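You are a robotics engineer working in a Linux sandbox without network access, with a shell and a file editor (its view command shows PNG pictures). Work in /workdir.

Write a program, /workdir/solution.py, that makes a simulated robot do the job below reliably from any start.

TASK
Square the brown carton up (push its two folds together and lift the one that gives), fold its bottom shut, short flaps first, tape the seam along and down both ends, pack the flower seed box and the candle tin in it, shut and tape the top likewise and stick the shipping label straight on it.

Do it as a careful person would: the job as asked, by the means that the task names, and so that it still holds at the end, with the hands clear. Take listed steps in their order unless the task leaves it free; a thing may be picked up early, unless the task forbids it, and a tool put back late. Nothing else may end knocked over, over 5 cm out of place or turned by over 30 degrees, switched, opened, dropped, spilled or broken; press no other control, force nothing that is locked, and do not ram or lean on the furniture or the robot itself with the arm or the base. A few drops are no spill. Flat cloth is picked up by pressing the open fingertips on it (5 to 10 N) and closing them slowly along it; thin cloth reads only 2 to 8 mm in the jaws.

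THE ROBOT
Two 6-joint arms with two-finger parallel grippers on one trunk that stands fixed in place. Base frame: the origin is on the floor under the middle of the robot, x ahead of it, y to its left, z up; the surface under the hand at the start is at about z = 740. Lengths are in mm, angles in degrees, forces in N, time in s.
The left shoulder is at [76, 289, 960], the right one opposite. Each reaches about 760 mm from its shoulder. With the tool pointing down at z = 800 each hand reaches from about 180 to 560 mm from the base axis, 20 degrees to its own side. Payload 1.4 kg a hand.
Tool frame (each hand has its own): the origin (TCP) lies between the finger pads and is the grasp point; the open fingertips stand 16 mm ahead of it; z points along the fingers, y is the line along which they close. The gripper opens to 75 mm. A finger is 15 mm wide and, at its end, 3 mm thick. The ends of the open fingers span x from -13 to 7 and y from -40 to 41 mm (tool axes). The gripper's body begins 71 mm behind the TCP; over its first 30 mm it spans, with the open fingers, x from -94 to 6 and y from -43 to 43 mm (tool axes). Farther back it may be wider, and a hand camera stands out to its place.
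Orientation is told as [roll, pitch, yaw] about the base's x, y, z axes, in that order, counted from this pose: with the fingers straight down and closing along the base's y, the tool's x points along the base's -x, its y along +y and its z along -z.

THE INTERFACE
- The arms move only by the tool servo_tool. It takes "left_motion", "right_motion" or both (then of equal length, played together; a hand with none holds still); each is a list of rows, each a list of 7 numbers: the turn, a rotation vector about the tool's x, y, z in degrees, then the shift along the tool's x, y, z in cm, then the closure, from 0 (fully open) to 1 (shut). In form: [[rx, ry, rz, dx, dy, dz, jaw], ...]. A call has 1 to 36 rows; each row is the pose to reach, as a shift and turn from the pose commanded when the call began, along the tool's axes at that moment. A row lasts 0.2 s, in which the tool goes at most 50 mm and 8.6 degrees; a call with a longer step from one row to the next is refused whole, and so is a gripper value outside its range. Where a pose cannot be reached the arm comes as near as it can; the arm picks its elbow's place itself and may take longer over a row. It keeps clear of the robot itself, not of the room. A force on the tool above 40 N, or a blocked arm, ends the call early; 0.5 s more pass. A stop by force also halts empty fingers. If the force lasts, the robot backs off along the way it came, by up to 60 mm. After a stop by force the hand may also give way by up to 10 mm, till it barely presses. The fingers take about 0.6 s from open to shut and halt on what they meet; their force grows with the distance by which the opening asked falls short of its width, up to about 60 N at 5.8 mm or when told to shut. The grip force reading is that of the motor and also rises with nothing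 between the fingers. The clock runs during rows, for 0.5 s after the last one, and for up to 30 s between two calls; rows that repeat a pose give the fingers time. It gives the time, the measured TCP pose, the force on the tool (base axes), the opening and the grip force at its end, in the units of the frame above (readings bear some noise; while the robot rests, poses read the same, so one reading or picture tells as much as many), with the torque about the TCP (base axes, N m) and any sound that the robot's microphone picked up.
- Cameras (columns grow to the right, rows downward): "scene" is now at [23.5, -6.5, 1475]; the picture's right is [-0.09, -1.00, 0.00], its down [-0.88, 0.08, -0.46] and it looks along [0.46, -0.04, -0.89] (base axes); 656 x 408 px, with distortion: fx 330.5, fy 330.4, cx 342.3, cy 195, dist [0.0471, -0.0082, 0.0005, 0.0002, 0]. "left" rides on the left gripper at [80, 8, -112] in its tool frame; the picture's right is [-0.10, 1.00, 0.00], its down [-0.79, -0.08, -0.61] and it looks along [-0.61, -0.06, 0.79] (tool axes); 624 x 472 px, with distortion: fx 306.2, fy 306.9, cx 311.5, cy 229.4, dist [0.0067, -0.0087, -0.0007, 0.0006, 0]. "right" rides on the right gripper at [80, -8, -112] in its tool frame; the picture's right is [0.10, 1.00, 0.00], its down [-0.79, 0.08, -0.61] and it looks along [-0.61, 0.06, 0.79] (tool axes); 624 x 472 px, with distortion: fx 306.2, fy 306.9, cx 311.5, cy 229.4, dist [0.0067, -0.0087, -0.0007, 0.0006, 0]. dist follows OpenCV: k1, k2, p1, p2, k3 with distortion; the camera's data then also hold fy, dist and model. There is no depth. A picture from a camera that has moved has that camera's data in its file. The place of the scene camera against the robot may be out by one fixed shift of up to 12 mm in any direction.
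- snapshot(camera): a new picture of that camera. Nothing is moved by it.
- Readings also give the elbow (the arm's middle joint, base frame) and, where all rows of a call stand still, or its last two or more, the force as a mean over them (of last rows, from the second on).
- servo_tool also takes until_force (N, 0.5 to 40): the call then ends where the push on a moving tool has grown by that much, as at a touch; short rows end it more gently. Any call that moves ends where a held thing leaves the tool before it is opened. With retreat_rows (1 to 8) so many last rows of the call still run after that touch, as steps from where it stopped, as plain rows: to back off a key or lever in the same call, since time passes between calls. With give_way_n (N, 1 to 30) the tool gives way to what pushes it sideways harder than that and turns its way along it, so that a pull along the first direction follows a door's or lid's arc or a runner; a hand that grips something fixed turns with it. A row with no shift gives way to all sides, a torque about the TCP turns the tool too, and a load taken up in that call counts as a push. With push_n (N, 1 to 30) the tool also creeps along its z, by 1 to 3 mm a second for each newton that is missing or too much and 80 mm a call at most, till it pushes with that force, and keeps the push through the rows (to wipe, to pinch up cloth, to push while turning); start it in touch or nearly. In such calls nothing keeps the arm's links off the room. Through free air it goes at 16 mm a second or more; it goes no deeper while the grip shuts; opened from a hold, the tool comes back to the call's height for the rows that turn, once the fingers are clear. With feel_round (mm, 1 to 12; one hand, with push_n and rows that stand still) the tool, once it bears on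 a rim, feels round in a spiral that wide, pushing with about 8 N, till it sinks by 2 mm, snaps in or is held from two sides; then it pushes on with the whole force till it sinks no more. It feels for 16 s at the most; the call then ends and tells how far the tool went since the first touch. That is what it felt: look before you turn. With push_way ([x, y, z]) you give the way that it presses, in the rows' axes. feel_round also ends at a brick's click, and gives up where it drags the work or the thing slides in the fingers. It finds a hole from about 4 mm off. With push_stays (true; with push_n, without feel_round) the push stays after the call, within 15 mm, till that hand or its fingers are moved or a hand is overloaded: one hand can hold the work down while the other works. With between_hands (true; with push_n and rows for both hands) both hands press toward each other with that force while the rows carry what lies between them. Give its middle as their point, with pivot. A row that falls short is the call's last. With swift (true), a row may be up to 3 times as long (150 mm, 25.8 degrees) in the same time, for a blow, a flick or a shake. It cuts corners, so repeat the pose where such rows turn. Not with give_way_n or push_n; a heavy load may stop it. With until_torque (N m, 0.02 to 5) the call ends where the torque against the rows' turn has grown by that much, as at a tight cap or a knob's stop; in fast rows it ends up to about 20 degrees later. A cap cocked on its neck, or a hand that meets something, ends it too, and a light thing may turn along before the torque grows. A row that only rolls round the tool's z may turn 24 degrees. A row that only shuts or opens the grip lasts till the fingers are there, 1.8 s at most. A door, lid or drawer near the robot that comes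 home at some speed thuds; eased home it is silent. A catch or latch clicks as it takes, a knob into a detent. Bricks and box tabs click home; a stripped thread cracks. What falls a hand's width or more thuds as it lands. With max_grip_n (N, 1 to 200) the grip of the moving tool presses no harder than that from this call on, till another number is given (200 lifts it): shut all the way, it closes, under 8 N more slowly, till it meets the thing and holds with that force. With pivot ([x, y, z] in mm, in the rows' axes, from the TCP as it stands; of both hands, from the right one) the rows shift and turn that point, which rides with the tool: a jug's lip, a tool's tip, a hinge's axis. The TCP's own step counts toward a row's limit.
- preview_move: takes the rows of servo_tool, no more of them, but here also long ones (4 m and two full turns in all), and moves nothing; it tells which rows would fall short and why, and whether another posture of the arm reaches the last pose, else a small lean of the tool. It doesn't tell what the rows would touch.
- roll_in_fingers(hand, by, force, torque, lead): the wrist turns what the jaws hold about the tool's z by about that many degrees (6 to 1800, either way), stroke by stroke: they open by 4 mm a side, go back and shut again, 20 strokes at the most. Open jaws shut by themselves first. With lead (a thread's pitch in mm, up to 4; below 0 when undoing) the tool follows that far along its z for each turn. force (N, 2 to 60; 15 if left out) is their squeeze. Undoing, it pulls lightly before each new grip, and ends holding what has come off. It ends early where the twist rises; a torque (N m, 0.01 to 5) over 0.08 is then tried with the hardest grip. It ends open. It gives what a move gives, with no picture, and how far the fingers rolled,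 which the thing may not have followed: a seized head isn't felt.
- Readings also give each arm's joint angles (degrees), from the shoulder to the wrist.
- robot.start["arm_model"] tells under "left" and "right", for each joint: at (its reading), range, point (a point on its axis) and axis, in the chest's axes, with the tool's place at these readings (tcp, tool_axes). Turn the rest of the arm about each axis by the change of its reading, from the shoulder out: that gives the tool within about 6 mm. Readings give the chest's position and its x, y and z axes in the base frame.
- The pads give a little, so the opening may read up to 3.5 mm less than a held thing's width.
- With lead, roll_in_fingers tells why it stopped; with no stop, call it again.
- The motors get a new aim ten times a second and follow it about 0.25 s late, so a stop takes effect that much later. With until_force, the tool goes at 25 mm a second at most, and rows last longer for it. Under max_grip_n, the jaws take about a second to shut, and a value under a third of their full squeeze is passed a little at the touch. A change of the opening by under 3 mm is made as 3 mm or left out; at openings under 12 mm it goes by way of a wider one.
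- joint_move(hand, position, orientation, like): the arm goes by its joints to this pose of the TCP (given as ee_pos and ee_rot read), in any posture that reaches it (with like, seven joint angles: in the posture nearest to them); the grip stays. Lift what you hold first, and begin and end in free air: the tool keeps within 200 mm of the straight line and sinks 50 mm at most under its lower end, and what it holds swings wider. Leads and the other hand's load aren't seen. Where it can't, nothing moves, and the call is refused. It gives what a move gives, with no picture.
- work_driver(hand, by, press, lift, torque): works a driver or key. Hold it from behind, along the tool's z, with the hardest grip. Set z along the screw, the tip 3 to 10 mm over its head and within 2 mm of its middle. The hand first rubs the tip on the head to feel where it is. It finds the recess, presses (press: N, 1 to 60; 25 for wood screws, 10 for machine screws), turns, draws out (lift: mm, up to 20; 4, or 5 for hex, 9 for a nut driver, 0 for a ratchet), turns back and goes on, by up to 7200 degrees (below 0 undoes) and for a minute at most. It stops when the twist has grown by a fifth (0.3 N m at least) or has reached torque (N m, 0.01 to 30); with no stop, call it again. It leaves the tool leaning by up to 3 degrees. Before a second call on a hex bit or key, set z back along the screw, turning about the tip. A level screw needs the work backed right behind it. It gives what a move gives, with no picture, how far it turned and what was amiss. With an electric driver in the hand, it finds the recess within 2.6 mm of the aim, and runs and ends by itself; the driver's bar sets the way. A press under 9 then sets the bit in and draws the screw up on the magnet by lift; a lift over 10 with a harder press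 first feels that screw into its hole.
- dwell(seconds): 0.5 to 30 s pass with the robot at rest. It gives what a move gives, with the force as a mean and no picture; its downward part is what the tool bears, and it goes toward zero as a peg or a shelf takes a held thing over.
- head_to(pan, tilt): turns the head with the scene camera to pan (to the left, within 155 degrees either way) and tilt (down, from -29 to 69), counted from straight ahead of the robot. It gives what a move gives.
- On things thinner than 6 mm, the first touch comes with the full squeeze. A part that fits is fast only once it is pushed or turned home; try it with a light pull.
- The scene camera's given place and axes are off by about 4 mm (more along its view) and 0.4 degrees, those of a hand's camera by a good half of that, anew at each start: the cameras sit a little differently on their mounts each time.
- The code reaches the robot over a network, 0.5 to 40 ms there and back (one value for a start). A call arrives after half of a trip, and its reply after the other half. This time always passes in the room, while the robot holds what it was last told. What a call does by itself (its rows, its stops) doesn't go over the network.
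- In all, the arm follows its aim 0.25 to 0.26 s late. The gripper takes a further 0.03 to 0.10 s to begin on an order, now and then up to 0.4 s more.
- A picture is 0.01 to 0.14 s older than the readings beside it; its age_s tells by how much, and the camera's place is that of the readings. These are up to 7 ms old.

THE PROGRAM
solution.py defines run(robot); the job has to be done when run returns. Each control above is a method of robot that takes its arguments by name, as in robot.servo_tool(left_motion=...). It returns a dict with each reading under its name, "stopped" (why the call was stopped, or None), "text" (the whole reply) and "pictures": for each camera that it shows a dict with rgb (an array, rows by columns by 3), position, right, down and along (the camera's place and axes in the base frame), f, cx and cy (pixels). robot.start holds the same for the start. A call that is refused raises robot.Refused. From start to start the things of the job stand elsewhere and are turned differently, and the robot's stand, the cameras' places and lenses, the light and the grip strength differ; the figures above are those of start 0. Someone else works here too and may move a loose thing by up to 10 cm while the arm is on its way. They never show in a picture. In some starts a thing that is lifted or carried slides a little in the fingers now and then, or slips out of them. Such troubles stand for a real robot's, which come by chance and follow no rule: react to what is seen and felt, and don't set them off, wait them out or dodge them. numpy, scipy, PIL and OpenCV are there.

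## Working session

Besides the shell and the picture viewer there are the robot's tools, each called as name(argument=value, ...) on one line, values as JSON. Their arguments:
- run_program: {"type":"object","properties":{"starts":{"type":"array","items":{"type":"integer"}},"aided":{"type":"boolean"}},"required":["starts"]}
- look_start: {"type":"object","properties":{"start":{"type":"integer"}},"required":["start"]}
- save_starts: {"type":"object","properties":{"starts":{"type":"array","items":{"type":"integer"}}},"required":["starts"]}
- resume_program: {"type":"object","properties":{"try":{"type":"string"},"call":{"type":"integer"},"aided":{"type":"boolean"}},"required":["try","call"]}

Start 0 reads:
time_s: 0.0
left_ee_pos: [320.9, 85.7, 956.8]
left_ee_rot: [-0.5, 0.1, -0.3]
left_force: [0.5, 0.4, 0.0]
left_wrist_torque: [0.01, 0.02, -0.03]
left_grip_width: 75.0
left_grip_force: 0.0
left_joint angles: [34.9, 22.3, 0.0, 83.2, 74.4, 89.5, 34.7]
left_elbow: [157.8, 231.2, 1204.1]
right_ee_pos: [296.6, -151.0, 1005.4]
right_ee_rot: [0.5, 0.0, 0.2]
right_force: [0.2, 0.6, 0.1]
right_wrist_torque: [-0.02, 0.02, 0.0]
right_grip_width: 75.0
right_grip_force: 0.0
right_joint angles: [27.7, 10.0, 0.0, 87.9, 81.8, 89.5, 27.5]
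right_elbow: [118.0, -268.9, 1220.0]
chest position: [0.1, 0.0, 960.1]
chest axes: [[1.0, 0.0, 0.0], [0.0, 1.0, 0.0], [0.0, 0.0, 1.0]]
head pan, tilt: [-5.3, 62.5]
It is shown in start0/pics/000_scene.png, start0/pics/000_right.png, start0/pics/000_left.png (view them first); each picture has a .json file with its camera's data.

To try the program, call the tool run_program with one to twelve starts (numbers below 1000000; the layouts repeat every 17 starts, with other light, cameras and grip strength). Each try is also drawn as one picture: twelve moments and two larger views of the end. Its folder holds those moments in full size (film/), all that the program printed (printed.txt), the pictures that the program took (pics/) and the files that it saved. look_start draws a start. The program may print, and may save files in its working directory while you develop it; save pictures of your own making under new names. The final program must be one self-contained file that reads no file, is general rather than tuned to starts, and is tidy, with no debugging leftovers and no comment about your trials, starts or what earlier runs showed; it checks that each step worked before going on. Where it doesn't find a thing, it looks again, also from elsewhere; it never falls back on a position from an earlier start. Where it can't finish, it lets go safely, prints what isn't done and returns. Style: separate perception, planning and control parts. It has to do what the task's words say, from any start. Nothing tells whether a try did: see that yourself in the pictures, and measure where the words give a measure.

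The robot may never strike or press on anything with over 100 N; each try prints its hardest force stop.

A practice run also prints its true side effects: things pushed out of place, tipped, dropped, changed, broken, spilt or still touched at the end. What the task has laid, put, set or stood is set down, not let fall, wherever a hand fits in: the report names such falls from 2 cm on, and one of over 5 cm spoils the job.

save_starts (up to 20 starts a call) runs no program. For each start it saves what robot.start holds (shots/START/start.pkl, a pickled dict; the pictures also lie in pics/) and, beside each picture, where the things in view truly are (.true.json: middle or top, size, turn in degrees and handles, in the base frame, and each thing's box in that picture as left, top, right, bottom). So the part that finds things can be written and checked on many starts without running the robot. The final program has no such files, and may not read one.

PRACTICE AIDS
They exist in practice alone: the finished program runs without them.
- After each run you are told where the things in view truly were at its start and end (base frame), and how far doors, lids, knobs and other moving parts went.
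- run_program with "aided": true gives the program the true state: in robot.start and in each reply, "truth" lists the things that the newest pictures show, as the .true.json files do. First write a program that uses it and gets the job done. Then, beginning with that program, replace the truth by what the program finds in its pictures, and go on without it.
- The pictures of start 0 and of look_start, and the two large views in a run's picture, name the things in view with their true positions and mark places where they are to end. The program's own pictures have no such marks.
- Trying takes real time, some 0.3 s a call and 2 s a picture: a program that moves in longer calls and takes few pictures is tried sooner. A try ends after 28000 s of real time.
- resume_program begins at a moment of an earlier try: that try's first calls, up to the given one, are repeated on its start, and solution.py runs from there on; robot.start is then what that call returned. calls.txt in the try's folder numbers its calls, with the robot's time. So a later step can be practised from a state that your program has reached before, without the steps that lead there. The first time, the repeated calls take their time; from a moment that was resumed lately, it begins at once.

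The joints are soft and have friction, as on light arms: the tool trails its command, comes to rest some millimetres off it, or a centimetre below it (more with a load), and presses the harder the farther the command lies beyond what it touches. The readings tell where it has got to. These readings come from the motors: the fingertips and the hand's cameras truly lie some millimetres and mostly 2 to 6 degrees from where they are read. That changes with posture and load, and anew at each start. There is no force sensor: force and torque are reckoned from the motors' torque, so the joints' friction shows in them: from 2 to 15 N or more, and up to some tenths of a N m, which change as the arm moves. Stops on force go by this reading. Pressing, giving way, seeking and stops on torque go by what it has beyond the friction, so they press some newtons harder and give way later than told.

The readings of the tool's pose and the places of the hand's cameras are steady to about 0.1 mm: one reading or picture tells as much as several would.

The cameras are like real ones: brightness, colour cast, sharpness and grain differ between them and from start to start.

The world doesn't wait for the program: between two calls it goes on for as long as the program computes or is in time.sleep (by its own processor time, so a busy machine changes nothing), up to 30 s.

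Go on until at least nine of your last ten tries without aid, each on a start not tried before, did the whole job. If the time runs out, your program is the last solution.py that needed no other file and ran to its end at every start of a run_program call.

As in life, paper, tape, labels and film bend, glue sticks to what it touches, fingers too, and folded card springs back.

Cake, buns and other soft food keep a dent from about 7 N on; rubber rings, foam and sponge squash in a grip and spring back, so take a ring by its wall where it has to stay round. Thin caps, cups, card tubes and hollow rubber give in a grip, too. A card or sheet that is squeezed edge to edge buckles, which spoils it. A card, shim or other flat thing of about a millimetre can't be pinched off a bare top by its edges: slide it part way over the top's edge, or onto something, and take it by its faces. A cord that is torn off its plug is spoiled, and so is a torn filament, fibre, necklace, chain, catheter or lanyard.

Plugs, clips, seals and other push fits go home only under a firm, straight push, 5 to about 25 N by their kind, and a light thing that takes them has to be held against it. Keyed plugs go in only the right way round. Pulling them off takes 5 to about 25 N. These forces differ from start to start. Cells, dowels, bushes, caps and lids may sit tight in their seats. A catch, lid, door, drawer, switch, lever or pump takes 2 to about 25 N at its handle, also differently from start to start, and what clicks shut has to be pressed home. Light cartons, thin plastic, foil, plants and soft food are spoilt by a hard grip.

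```bash
cd /workdir; ls -laR . | head -50; cat start0/pics/*.json; nproc; free -g; python3 -c "import cv2, scipy, numpy; print(cv2.__version__, scipy.__version__, numpy.__version__)"
```

```text
.:
total 16
drwxr-xr-x  4 agent agent 4096 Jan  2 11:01 .
drwxr-xr-x 22 root  root  4096 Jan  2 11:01 ..
drwxr-xr-x  2 agent agent 4096 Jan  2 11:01 pics
drwxr-xr-x  3 agent agent 4096 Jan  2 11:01 start0

./pics:
total 8
drwxr-xr-x 2 agent agent 4096 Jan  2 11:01 .
drwxr-xr-x 4 agent agent 4096 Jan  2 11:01 ..

./start0:
total 12
drwxr-xr-x 3 agent agent 4096 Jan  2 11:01 .
drwxr-xr-x 4 agent agent 4096 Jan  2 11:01 ..
drwxr-xr-x 2 agent agent 4096 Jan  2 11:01 pics

./start0/pics:
total 1132
drwxr-xr-x 2 agent agent   4096 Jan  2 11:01 .
drwxr-xr-x 3 agent agent   4096 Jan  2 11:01 ..
-rw-r--r-- 1 agent agent    276 Jan  1  1970 000_left.json
-rw-r--r-- 1 agent agent 351426 Jan  1  1970 000_left.png
-rw-r--r-- 1 agent agent    275 Jan  1  1970 000_right.json
-rw-r--r-- 1 agent agent 361155 Jan  1  1970 000_right.png
-rw-r--r-- 1 agent agent    269 Jan  1  1970 000_scene.json
-rw-r--r-- 1 agent agent 420157 Jan  1  1970 000_scene.png
{"position": [242.1, 94.8, 1068.4], "right": [0.1031, 0.9947, -0.0075], "down": [0.7867, -0.0769, 0.6125], "along": [0.6087, -0.0691, -0.7904], "f": 306.2, "cx": 311.5, "cy": 229.4, "fy": 306.9, "dist": [0.0067, -0.0087, -0.0007, 0.0006, 0], "model": "radial", "age_s": 0.023}{"position": [217.1, -160.4, 1117.6], "right": [-0.0994, 0.995, 0.0103], "down": [0.7859, 0.0722, 0.6141], "along": [0.6102, 0.0691, -0.7891], "f": 306.2, "cx": 311.5, "cy": 229.4, "fy": 306.9, "dist": [0.0067, -0.0087, -0.0007, 0.0006, 0], "model": "radial", "age_s": 0.022}{"position": [23.5, -6.5, 1475.0], "right": [-0.0924, -0.9957, 0.0], "down": [-0.8831, 0.082, -0.462], "along":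 [0.46, -0.0427, -0.8869], "f": 330.5, "cx": 342.3, "cy": 195.0, "fy": 330.4, "dist": [0.0471, -0.0082, 0.0005, 0.0002, 0], "model": "radial", "age_s": 0.023}2
               total        used        free      shared  buff/cache   available
Mem:               3           0           3           0           0           3
Swap:              0           0           0
4.12.0 1.16.1 2.3.5
```

View /workdir/start0/pics/000_scene.png

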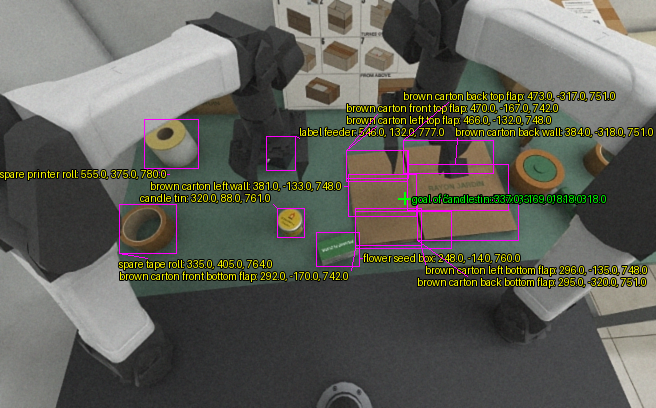

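View /workdir/start0/pics/000_left.png

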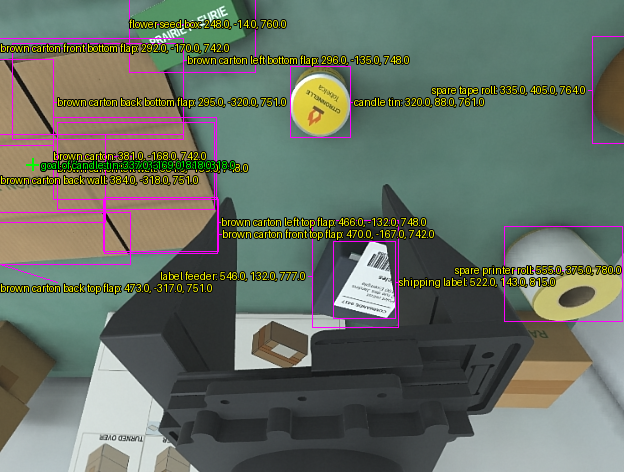

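View /workdir/start0/pics/000_right.png

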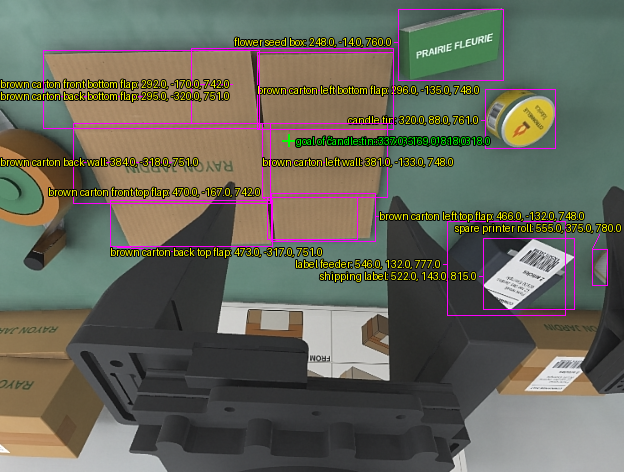

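save_starts(starts=[0,1,2,3,4,5,6,7,8,9,10,11,12,13,14,15,16])

```text
shots/0: start.pkl, pics/000_scene.true.json, pics/000_right.true.json, pics/000_left.true.json
shots/1: start.pkl, pics/000_scene.true.json, pics/000_right.true.json, pics/000_left.true.json
shots/2: start.pkl, pics/000_scene.true.json, pics/000_right.true.json, pics/000_left.true.json
shots/3: start.pkl, pics/000_scene.true.json, pics/000_right.true.json, pics/000_left.true.json
shots/4: start.pkl, pics/000_scene.true.json, pics/000_right.true.json, pics/000_left.true.json
shots/5: start.pkl, pics/000_scene.true.json, pics/000_right.true.json, pics/000_left.true.json
shots/6: start.pkl, pics/000_scene.true.json, pics/000_right.true.json, pics/000_left.true.json
shots/7: start.pkl, pics/000_scene.true.json, pics/000_right.true.json, pics/000_left.true.json
shots/8: start.pkl, pics/000_scene.true.json, pics/000_right.true.json, pics/000_left.true.json
shots/9: start.pkl, pics/000_scene.true.json, pics/000_right.true.json, pics/000_left.true.json
shots/10: start.pkl, pics/000_scene.true.json, pics/000_right.true.json, pics/000_left.true.json
shots/11: start.pkl, pics/000_scene.true.json, pics/000_right.true.json, pics/000_left.true.json
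shots/12: start.pkl, pics/000_scene.true.json, pics/000_right.true.json, pics/000_left.true.json
shots/13: start.pkl, pics/000_scene.true.json, pics/000_right.true.json, pics/000_left.true.json
shots/14: start.pkl, pics/000_scene.true.json, pics/000_right.true.json, pics/000_left.true.json
shots/15: start.pkl, pics/000_scene.true.json, pics/000_right.true.json, pics/000_left.true.json
shots/16: start.pkl, pics/000_scene.true.json, pics/000_right.true.json, pics/000_left.true.json
```

look_start(start=1)

```text
time_s: 0.0
left_ee_pos: [269.0, 51.3, 956.3]
left_ee_rot: [-0.1, -0.4, -0.2]
left_force: [0.1, 0.4, -0.3]
left_wrist_torque: [0.02, -0.01, 0.01]
left_grip_width: 75.0
left_grip_force: 0.1
left_joint angles: [44.6, 18.0, 0.0, 89.0, 72.6, 90.2, 44.4]
left_elbow: [132.0, 229.0, 1211.1]
right_ee_pos: [301.3, -253.6, 1015.4]
right_ee_rot: [0.3, 0.2, -0.1]
right_force: [-0.2, -0.7, -1.2]
right_wrist_torque: [-0.01, 0.0, -0.02]
right_grip_width: 75.0
right_grip_force: 0.2
right_joint angles: [9.1, 4.3, 0.0, 92.1, 83.7, 89.7, 9.1]
right_elbow: [99.1, -294.0, 1223.0]
chest position: [-0.0, -0.1, 960.0]
chest axes: [[1.0, 0.0, 0.0], [0.0, 1.0, 0.0], [0.0, 0.0, 1.0]]
head pan, tilt: [-11.3, 54.3]
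pictures: runs/002_start1/pics/000_scene.png, runs/002_start1/pics/000_right.png, runs/002_start1/pics/000_left.png
```

```bash
cd /workdir; ls -R shots/0 runs; python3 -c "
import json
d=json.load(open('shots/0/pics/000_scene.true.json'))
for x in (d if isinstance(d,list) else d.items()): print(x)
"; python3 -c "
import pickle
d=pickle.load(open('shots/0/start.pkl','rb'))
for k,v in d.items():
    if k!='pictures': print(k, v)
print({k:{kk:(vv if kk!='rgb' else vv.shape) for kk,vv in v.items()} for k,v in d['pictures'].items()})
"
```

```text
runs:
002_start1

runs/002_start1:
pics

runs/002_start1/pics:
000_left.json
000_left.png
000_right.json
000_right.png
000_scene.json
000_scene.png

shots/0:
pics
start.pkl

shots/0/pics:
000_left.json
000_left.png
000_left.true.json
000_right.json
000_right.png
000_right.true.json
000_scene.json
000_scene.png
000_scene.true.json
('time_s', 0.0)
('things', [{'name': 'brown carton', 'centre': [381.0, -168.0, 742.0], 'size': [220.0, 101.0, 4.0], 'yaw': -89.0, 'tilt': 0, 'foot_top_z': [740.0, 743.0]}, {'name': 'flower seed box', 'centre': [248.0, -14.0, 760.0], 'size': [85.0, 42.0, 40.0], 'yaw': 103.0, 'tilt': 0, 'foot_top_z': [740.0, 780.0], 'box': [316, 232, 359, 266]}, {'name': 'brown carton inside', 'top': [337.0, -169.0, 818.0], 'size': [208.0, 138.0], 'yaw': -89.0}, {'name': 'candle tin', 'centre': [320.0, 88.0, 761.0], 'size': [55.0, 55.0, 42.0], 'yaw': -126.0, 'tilt': 0, 'foot_top_z': [740.0, 782.0], 'box': [277, 208, 304, 237]}, {'name': 'shipping label', 'centre': [522.0, 143.0, 815.0], 'size': [76.0, 114.0, 0.0], 'yaw': -114.0, 'tilt': 0, 'foot_top_z': [814.0, 816.0]}, {'name': 'brown carton left bottom flap', 'centre': [296.0, -135.0, 748.0], 'handles': [[266.0, -159.0, 749.0]], 'moves': 'turns', 'axis': [0.02, -1.0, 0.03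], 'pivot': [334.0, -134.0, 748.0], 'now': 0.0, 'shut_open': [90.0, 0.0], 'box': [355, 208, 421, 245]}, {'name': 'brown carton front bottom flap', 'centre': [292.0, -170.0, 742.0], 'handles': [[262.0, -135.0, 742.0]], 'moves': 'turns', 'axis': [-0.02, 1.0, 0.0], 'pivot': [331.0, -169.0, 742.0], 'now': 0.0, 'shut_open': [90.0, 0.0], 'box': [355, 211, 451, 248]}, {'name': 'brown carton left wall', 'centre': [381.0, -133.0, 748.0], 'moves': 'turns', 'axis': [-1.0, -0.02, 0.0], 'pivot': [382.0, -208.0, 749.0], 'now': 2.0, 'shut_open': [90.0, 0.0], 'box': [348, 174, 416, 216]}, {'name': 'label feeder', 'centre': [546.0, 132.0, 777.0], 'size': [120.0, 118.0, 75.0], 'yaw': -114.0, 'tilt': 0, 'foot_top_z': [740.0, 815.0], 'box': [266, 136, 295, 170]}, {'name': 'brown carton back bottom flap', 'centre': [295.0, -320.0, 751.0], 'handles': [[266.0, -356.0, 751.0]], 'moves': 'turns', 'axis': [0.02, -1.0, 0.0], 'pivot': [333.0, -319.0, 751.0], 'now': 0.0, 'shut_open': [90.0, 0.0], 'box': [417, 200, 518, 240]}, {'name': 'brown carton left top flap', 'centre': [466.0, -132.0, 748.0], 'handles': [[495.0, -131.0, 748.0]], 'moves': 'turns', 'axis': [-0.02, 1.0, -0.03], 'pivot': [427.0, -132.0, 748.0], 'now': 0.0, 'shut_open': [90.0, 0.0], 'box': [346, 150, 407, 181]}, {'name': 'brown carton back wall', 'centre': [384.0, -318.0, 751.0], 'moves': 'turns', 'axis': [-1.0, -0.02, 0.0], 'pivot': [386.0, -428.0, 749.0], 'now': 178.0, 'shut_open': [90.0, 0.0], 'box': [407, 164, 508, 210]}, {'name': 'brown carton front top flap', 'centre': [470.0, -167.0, 742.0], 'handles': [[500.0, -166.0, 742.0]], 'moves': 'turns', 'axis': [0.02, -1.0, 0.0], 'pivot': [432.0, -167.0, 742.0], 'now': 0.0, 'shut_open': [90.0, 0.0], 'box': [346, 150, 408, 178]}, {'name': 'brown carton back top flap', 'centre': [473.0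, -317.0, 751.0], 'handles': [[503.0, -316.0, 751.0]], 'moves': 'turns', 'axis': [-0.02, 1.0, 0.0], 'pivot': [435.0, -317.0, 751.0], 'now': 0.0, 'shut_open': [90.0, 0.0], 'box': [403, 140, 493, 173]}, {'name': 'spare tape roll', 'centre': [335.0, 405.0, 764.0], 'size': [98.0, 98.0, 48.0], 'yaw': -90.0, 'tilt': 0, 'foot_top_z': [740.0, 788.0], 'box': [119, 204, 176, 253]}, {'name': 'spare printer roll', 'centre': [555.0, 375.0, 780.0], 'size': [92.0, 92.0, 80.0], 'yaw': -90.0, 'tilt': 0, 'foot_top_z': [740.0, 820.0], 'box': [144, 119, 198, 168]}])
stopped None
text time_s: 0.0
left_ee_pos: [320.9, 85.7, 956.8]
left_ee_rot: [-0.5, 0.1, -0.3]
left_force: [0.5, 0.4, 0.0]
left_wrist_torque: [0.01, 0.02, -0.03]
left_grip_width: 75.0
left_grip_force: 0.0
left_joint angles: [34.9, 22.3, 0.0, 83.2, 74.4, 89.5, 34.7]
left_elbow: [157.8, 231.2, 1204.1]
right_ee_pos: [296.6, -151.0, 1005.4]
right_ee_rot: [0.5, 0.0, 0.2]
right_force: [0.2, 0.6, 0.1]
right_wrist_torque: [-0.02, 0.02, 0.0]
right_grip_width: 75.0
right_grip_force: 0.0
right_joint angles: [27.7, 10.0, 0.0, 87.9, 81.8, 89.5, 27.5]
right_elbow: [118.0, -268.9, 1220.0]
chest position: [0.1, 0.0, 960.1]
chest axes: [[1.0, 0.0, 0.0], [0.0, 1.0, 0.0], [0.0, 0.0, 1.0]]
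head pan, tilt: [-5.3, 62.5]
time_s 0.0
left_ee_pos [320.9, 85.7, 956.8]
left_ee_rot [-0.5, 0.1, -0.3]
left_force [0.5, 0.4, 0.0]
left_wrist_torque [0.01, 0.02, -0.03]
left_grip_width 75.0
left_grip_force 0.0
left_joint angles [34.9, 22.3, 0.0, 83.2, 74.4, 89.5, 34.7]
left_elbow [157.8, 231.2, 1204.1]
right_ee_pos [296.6, -151.0, 1005.4]
right_ee_rot [0.5, 0.0, 0.2]
right_force [0.2, 0.6, 0.1]
right_wrist_torque [-0.02, 0.02, 0.0]
right_grip_width 75.0
right_grip_force 0.0
right_joint angles [27.7, 10.0, 0.0, 87.9, 81.8, 89.5, 27.5]
right_elbow [118.0, -268.9, 1220.0]
chest position [0.1, 0.0, 960.1]
chest axes [[1.0, 0.0, 0.0], [0.0, 1.0, 0.0], [0.0, 0.0, 1.0]]
head pan, tilt [-5.3, 62.5]
arm_model {'left': {'at': [34.93, 22.25, 0.0, 83.17, 74.38, 89.53, 34.67], 'range': [[-148.0, 173.0], [-88.0, 118.0], [0.0, 0.0], [2.0, 175.0], [-88.0, 88.0], [2.0, 178.0], [-118.0, 118.0]], 'point': [[60.0, 300.0, -40.9], [76.4, 288.5, 0.0], [76.4, 288.5, 0.0], [158.4, 231.3, 244.3], [365.1, 86.9, 237.0], [397.7, 64.2, 163.2], [365.2, 86.5, 127.7]], 'axis': [[0.0, 0.0, -1.0], [0.5725, 0.8199, 0.0], [0.0, 0.0, 0.0], [0.5725, 0.8199, 0.0], [0.5725, 0.8199, 0.0], [0.8199, -0.5725, 0.0035], [0.0019, 0.0087, 1.0]], 'slides': [False, False, False, False, False, False, False], 'tcp': [321.0, 85.6, -3.2], 'tool_axes': [[-1.0, 0.0044, 0.0018], [0.0044, 1.0, -0.0088], [-0.0019, -0.0087, -1.0]]}, 'right': {'at': [27.72, 10.0, 0.0, 87.93, 81.81, 89.53, 27.54], 'range': [[-148.0, 173.0], [-88.0, 118.0], [0.0, 0.0], [2.0, 175.0], [-88.0, 88.0], [2.0, 178.0], [-118.0, 118.0]], 'point': [[60.0, -300.0, -40.9], [77.7, -290.7, 0.0], [77.7, -290.7, 0.0], [118.3, -269.3, 260.0], [340.4, -152.6, 285.6], [375.7, -134.1, 211.8], [340.7, -152.2, 176.3]], 'axis': [[0.0, 0.0, 1.0], [-0.4652, 0.8852, 0.0], [0.0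, 0.0, 0.0], [-0.4652, 0.8852, 0.0], [-0.4652, 0.8852, 0.0], [-0.8852, -0.4652, -0.0044], [0.0001, 0.0094, -1.0]], 'slides': [False, False, False, False, False, False, False], 'tcp': [296.7, -151.1, 45.3], 'tool_axes': [[-1.0, -0.0032, -0.0001], [-0.0032, 1.0, 0.0094], [0.0001, 0.0094, -1.0]]}}
{'scene': {'position': array([  23.5,   -6.5, 1475. ]), 'right': array([-0.0924, -0.9957,  0.    ]), 'down': array([-0.8831,  0.082 , -0.462 ]), 'along': array([ 0.46  , -0.0427, -0.8869]), 'f': 330.5, 'cx': 342.3, 'cy': 195.0, 'fy': 330.4, 'dist': array([ 0.0471, -0.0082,  0.0005,  0.0002,  0.    ]), 'model': 'radial', 'age_s': 0.023, 'rgb': (408, 656, 3)}, 'right': {'position': array([ 217.1, -160.4, 1117.6]), 'right': array([-0.0994,  0.995 ,  0.0103]), 'down': array([0.7859, 0.0722, 0.6141]), 'along': array([ 0.6102,  0.0691, -0.7891]), 'f': 306.2, 'cx': 311.5, 'cy': 229.4, 'fy': 306.9, 'dist': array([ 0.0067, -0.0087, -0.0007,  0.0006,  0.    ]), 'model': 'radial', 'age_s': 0.022, 'rgb': (472, 624, 3)}, 'left': {'position': array([ 242.1,   94.8, 1068.4]), 'right': array([ 0.1031,  0.9947, -0.0075]), 'down': array([ 0.7867, -0.0769,  0.6125]), 'along': array([ 0.6087, -0.0691, -0.7904]), 'f': 306.2, 'cx': 311.5, 'cy': 229.4, 'fy': 306.9, 'dist': array([ 0.0067, -0.0087, -0.0007,  0.0006,  0.    ]), 'model': 'radial', 'age_s': 0.023, 'rgb': (472, 624, 3)}}
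```

View /workdir/runs/002_start1/pics/000_scene.png

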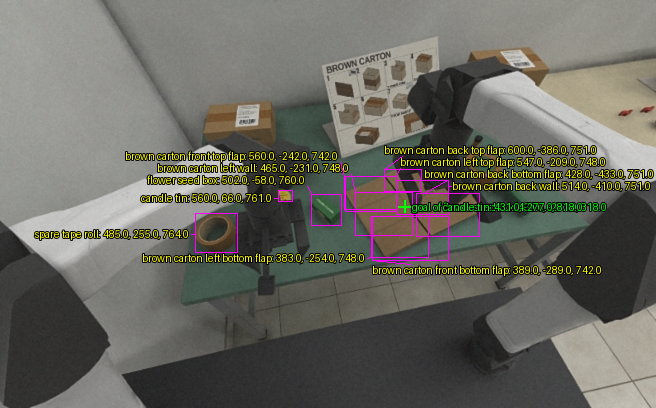

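```bash
cd /workdir; mkdir -p tmp; cat > tmp/mont.py <<'E'
import cv2, numpy as np, sys, json
for k,rng in enumerate([range(0,6),range(6,12),range(12,17)]):
    ims=[]
    for s in rng:
        im=cv2.imread(f'shots/{s}/pics/000_scene.png')
        cv2.putText(im,str(s),(5,25),0,0.9,(0,255,255),2)
        ims.append(im)
    while len(ims)<6: ims.append(np.zeros_like(ims[0]))
    h=max(i.shape[0] for i in ims); w=max(i.shape[1] for i in ims)
    ims=[cv2.copyMakeBorder(i,0,h-i.shape[0],0,w-i.shape[1],0) for i in ims]
    cv2.imwrite(f'tmp/mont{k}.png',np.vstack([np.hstack(ims[i:i+2]) for i in (0,2,4)]))
for s in range(17):
    th={}
    for c in ('scene','left','right'):
        for t in json.load(open(f'shots/{s}/pics/000_{c}.true.json'))['things']:
            th[t['name']]=t
    print('---',s)
    for n,t in th.items():
        if 'flap' in n or 'wall' in n: continue
        print('  ',n,t.get('centre',t.get('top')),t.get('size'),t.get('yaw'))
E
python3 tmp/mont.py
```

```text
--- 0
   brown carton [381.0, -168.0, 742.0] [220.0, 101.0, 4.0] -89.0
   flower seed box [248.0, -14.0, 760.0] [85.0, 42.0, 40.0] 103.0
   brown carton inside [337.0, -169.0, 818.0] [208.0, 138.0] -89.0
   candle tin [320.0, 88.0, 761.0] [55.0, 55.0, 42.0] -126.0
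   shipping label [522.0, 143.0, 815.0] [76.0, 114.0, 0.0] -114.0
   label feeder [546.0, 132.0, 777.0] [120.0, 118.0, 75.0] -114.0
   spare tape roll [335.0, 405.0, 764.0] [98.0, 98.0, 48.0] -90.0
   spare printer roll [555.0, 375.0, 780.0] [92.0, 92.0, 80.0] -90.0
--- 1
   brown carton [474.0, -265.0, 742.0] [220.0, 101.0, 4.0] -75.0
   flower seed box [502.0, -58.0, 760.0] [85.0, 42.0, 40.0] -146.0
   brown carton inside [431.0, -277.0, 818.0] [208.0, 138.0] -75.0
   candle tin [560.0, 66.0, 761.0] [55.0, 55.0, 42.0] 85.0
   shipping label [673.0, 47.0, 815.0] [76.0, 114.0, 0.0] -116.0
   spare tape roll [485.0, 255.0, 764.0] [98.0, 98.0, 48.0] -90.0
--- 2
   brown carton [465.0, -229.0, 742.0] [220.0, 101.0, 4.0] -93.0
   flower seed box [363.0, 52.0, 760.0] [85.0, 42.0, 40.0] -86.0
   brown carton inside [421.0, -227.0, 818.0] [208.0, 138.0] -93.0
   candle tin [465.0, 140.0, 761.0] [55.0, 55.0, 42.0] -118.0
   shipping label [617.0, 58.0, 815.0] [76.0, 114.0, 0.0] -114.0
   spare tape roll [435.0, 255.0, 764.0] [98.0, 98.0, 48.0] -90.0
   label feeder [641.0, 48.0, 777.0] [120.0, 118.0, 75.0] -114.0
   leaflet [770.0, -277.0, 873.0] [420.0, 193.0, 265.0] -84.0
--- 3
   brown carton [471.0, -235.0, 742.0] [220.0, 101.0, 4.0] -85.0
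   flower seed box [350.0, -44.0, 760.0] [85.0, 42.0, 40.0] -15.0
   brown carton inside [427.0, -239.0, 818.0] [208.0, 138.0] -85.0
   candle tin [468.0, 21.0, 761.0] [55.0, 55.0, 42.0] -20.0
   shipping label [577.0, -19.0, 815.0] [76.0, 114.0, 0.0] -89.0
   spare tape roll [385.0, 305.0, 764.0] [98.0, 98.0, 48.0] -90.0
   spare printer roll [605.0, 275.0, 780.0] [92.0, 92.0, 80.0] -90.0
   label feeder [603.0, -19.0, 777.0] [120.0, 118.0, 75.0] -89.0
--- 4
   brown carton [399.0, -160.0, 742.0] [220.0, 101.0, 4.0] -95.0
   flower seed box [315.0, 69.0, 760.0] [85.0, 42.0, 40.0] 167.0
   brown carton inside [355.0, -156.0, 818.0] [208.0, 138.0] -95.0
   candle tin [388.0, 217.0, 761.0] [55.0, 55.0, 42.0] 12.0
   shipping label [567.0, 91.0, 815.0] [76.0, 114.0, 0.0] -122.0
   label feeder [589.0, 77.0, 777.0] [120.0, 118.0, 75.0] -122.0
   spare tape roll [385.0, 355.0, 764.0] [98.0, 98.0, 48.0] -90.0
   spare printer roll [605.0, 325.0, 780.0] [92.0, 92.0, 80.0] -90.0
--- 5
   brown carton [475.0, -182.0, 742.0] [220.0, 101.0, 4.0] -65.0
   flower seed box [421.0, 6.0, 760.0] [85.0, 42.0, 40.0] 166.0
   brown carton inside [435.0, -201.0, 818.0] [208.0, 138.0] -65.0
   candle tin [580.0, 129.0, 761.0] [55.0, 55.0, 42.0] 157.0
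   shipping label [657.0, -62.0, 815.0] [76.0, 114.0, 0.0] -60.0
   spare tape roll [485.0, 255.0, 764.0] [98.0, 98.0, 48.0] -90.0
--- 6
   flower seed box [256.0, -60.0, 760.0] [85.0, 42.0, 40.0] -85.0
   brown carton inside [365.0, -178.0, 818.0] [208.0, 138.0] -107.0
   candle tin [313.0, 134.0, 761.0] [55.0, 55.0, 42.0] 113.0
   shipping label [433.0, 127.0, 815.0] [76.0, 114.0, 0.0] -54.0
   spare tape roll [385.0, 305.0, 764.0] [98.0, 98.0, 48.0] -90.0
   label feeder [454.0, 143.0, 777.0] [120.0, 118.0, 75.0] -54.0
   spare printer roll [605.0, 275.0, 780.0] [92.0, 92.0, 80.0] -90.0
--- 7
   brown carton [439.0, -166.0, 742.0] [220.0, 101.0, 4.0] -104.0
   flower seed box [393.0, 54.0, 760.0] [85.0, 42.0, 40.0] -5.0
   brown carton inside [396.0, -155.0, 818.0] [208.0, 138.0] -104.0
   candle tin [365.0, 161.0, 761.0] [55.0, 55.0, 42.0] 73.0
   shipping label [621.0, 59.0, 815.0] [76.0, 114.0, 0.0] -82.0
   spare tape roll [435.0, 305.0, 764.0] [98.0, 98.0, 48.0] -90.0
   label feeder [646.0, 63.0, 777.0] [120.0, 118.0, 75.0] -82.0
   spare printer roll [655.0, 275.0, 780.0] [92.0, 92.0, 80.0] -90.0
--- 8
   brown carton [419.0, -165.0, 742.0] [220.0, 101.0, 4.0] -86.0
   flower seed box [402.0, 94.0, 760.0] [85.0, 42.0, 40.0] 97.0
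   brown carton inside [374.0, -168.0, 818.0] [208.0, 138.0] -86.0
   candle tin [396.0, 254.0, 761.0] [55.0, 55.0, 42.0] -19.0
   shipping label [572.0, 125.0, 815.0] [76.0, 114.0, 0.0] -81.0
   label feeder [598.0, 129.0, 777.0] [120.0, 118.0, 75.0] -81.0
   spare tape roll [435.0, 355.0, 764.0] [98.0, 98.0, 48.0] -90.0
   leaflet [736.0, -281.0, 873.0] [420.0, 193.0, 265.0] -84.0
--- 9
   flower seed box [461.0, -54.0, 760.0] [85.0, 42.0, 40.0] 169.0
   brown carton inside [438.0, -253.0, 818.0] [208.0, 138.0] -89.0
   candle tin [391.0, 61.0, 761.0] [55.0, 55.0, 42.0] -118.0
   shipping label [595.0, 63.0, 815.0] [76.0, 114.0, 0.0] -113.0
   spare tape roll [485.0, 255.0, 764.0] [98.0, 98.0, 48.0] -90.0
   label feeder [619.0, 53.0, 777.0] [120.0, 118.0, 75.0] -113.0
--- 10
   brown carton [335.0, -187.0, 742.0] [220.0, 101.0, 4.0] -99.0
   flower seed box [255.0, 47.0, 760.0] [85.0, 42.0, 40.0] 131.0
   brown carton inside [291.0, -179.0, 818.0] [208.0, 138.0] -99.0
   candle tin [417.0, 144.0, 761.0] [55.0, 55.0, 42.0] 163.0
   shipping label [525.0, 116.0, 815.0] [76.0, 114.0, 0.0] -76.0
   label feeder [550.0, 122.0, 777.0] [120.0, 118.0, 75.0] -76.0
   spare tape roll [335.0, 355.0, 764.0] [98.0, 98.0, 48.0] -90.0
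   spare printer roll [555.0, 325.0, 780.0] [92.0, 92.0, 80.0] -90.0
--- 11
   brown carton [413.0, -253.0, 742.0] [220.0, 101.0, 4.0] -72.0
   flower seed box [419.0, -30.0, 760.0] [85.0, 42.0, 40.0] -161.0
   brown carton inside [371.0, -267.0, 818.0] [208.0, 138.0] -72.0
   candle tin [368.0, 119.0, 761.0] [55.0, 55.0, 42.0] -63.0
   shipping label [528.0, 145.0, 815.0] [76.0, 114.0, 0.0] -112.0
   spare tape roll [435.0, 305.0, 764.0] [98.0, 98.0, 48.0] -90.0
   label feeder [552.0, 136.0, 777.0] [120.0, 118.0, 75.0] -112.0
   spare printer roll [655.0, 275.0, 780.0] [92.0, 92.0, 80.0] -90.0
--- 12
   brown carton [445.0, -132.0, 742.0] [220.0, 101.0, 4.0] -78.0
   flower seed box [276.0, 130.0, 760.0] [85.0, 42.0, 40.0] 114.0
   brown carton inside [402.0, -142.0, 818.0] [208.0, 138.0] -78.0
   candle tin [300.0, 231.0, 761.0] [55.0, 55.0, 42.0] -129.0
   shipping label [593.0, 71.0, 815.0] [76.0, 114.0, 0.0] -86.0
   spare tape roll [385.0, 355.0, 764.0] [98.0, 98.0, 48.0] -90.0
   label feeder [619.0, 72.0, 777.0] [120.0, 118.0, 75.0] -86.0
   spare printer roll [605.0, 325.0, 780.0] [92.0, 92.0, 80.0] -90.0
--- 13
   brown carton [389.0, -217.0, 742.0] [220.0, 101.0, 4.0] -100.0
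   flower seed box [335.0, -7.0, 760.0] [85.0, 42.0, 40.0] 78.0
   brown carton inside [345.0, -209.0, 818.0] [208.0, 138.0] -100.0
   candle tin [301.0, 100.0, 761.0] [55.0, 55.0, 42.0] -118.0
   shipping label [536.0, 24.0, 815.0] [76.0, 114.0, 0.0] -104.0
   spare tape roll [385.0, 255.0, 764.0] [98.0, 98.0, 48.0] -90.0
   label feeder [561.0, 18.0, 777.0] [120.0, 118.0, 75.0] -104.0
   leaflet [674.0, -318.0, 873.0] [420.0, 193.0, 265.0] -101.0
--- 14
   flower seed box [502.0, 65.0, 760.0] [85.0, 42.0, 40.0] -51.0
   brown carton inside [506.0, -318.0, 818.0] [208.0, 138.0] -115.0
   candle tin [425.0, -84.0, 761.0] [55.0, 55.0, 42.0] -43.0
   shipping label [657.0, 19.0, 815.0] [76.0, 114.0, 0.0] -95.0
   spare tape roll [485.0, 255.0, 764.0] [98.0, 98.0, 48.0] -90.0
   label feeder [683.0, 17.0, 777.0] [120.0, 118.0, 75.0] -95.0
--- 15
   brown carton [369.0, -47.0, 742.0] [220.0, 101.0, 4.0] -66.0
   flower seed box [374.0, 279.0, 760.0] [85.0, 42.0, 40.0] -20.0
   brown carton inside [329.0, -65.0, 818.0] [208.0, 138.0] -66.0
   candle tin [447.0, 159.0, 761.0] [55.0, 55.0, 42.0] -176.0
   shipping label [537.0, 191.0, 815.0] [76.0, 114.0, 0.0] -100.0
   spare tape roll [385.0, 405.0, 764.0] [98.0, 98.0, 48.0] -90.0
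   label feeder [563.0, 186.0, 777.0] [120.0, 118.0, 75.0] -100.0
   spare printer roll [605.0, 375.0, 780.0] [92.0, 92.0, 80.0] -90.0
--- 16
   brown carton [395.0, -209.0, 742.0] [220.0, 101.0, 4.0] -89.0
   flower seed box [259.0, -55.0, 760.0] [85.0, 42.0, 40.0] -117.0
   brown carton inside [351.0, -210.0, 818.0] [208.0, 138.0] -89.0
   candle tin [320.0, 46.0, 761.0] [55.0, 55.0, 42.0] 178.0
   shipping label [542.0, 20.0, 815.0] [76.0, 114.0, 0.0] -58.0
   spare tape roll [335.0, 255.0, 764.0] [98.0, 98.0, 48.0] -90.0
   label feeder [564.0, 34.0, 777.0] [120.0, 118.0, 75.0] -58.0
   spare printer roll [555.0, 225.0, 780.0] [92.0, 92.0, 80.0] -90.0
```

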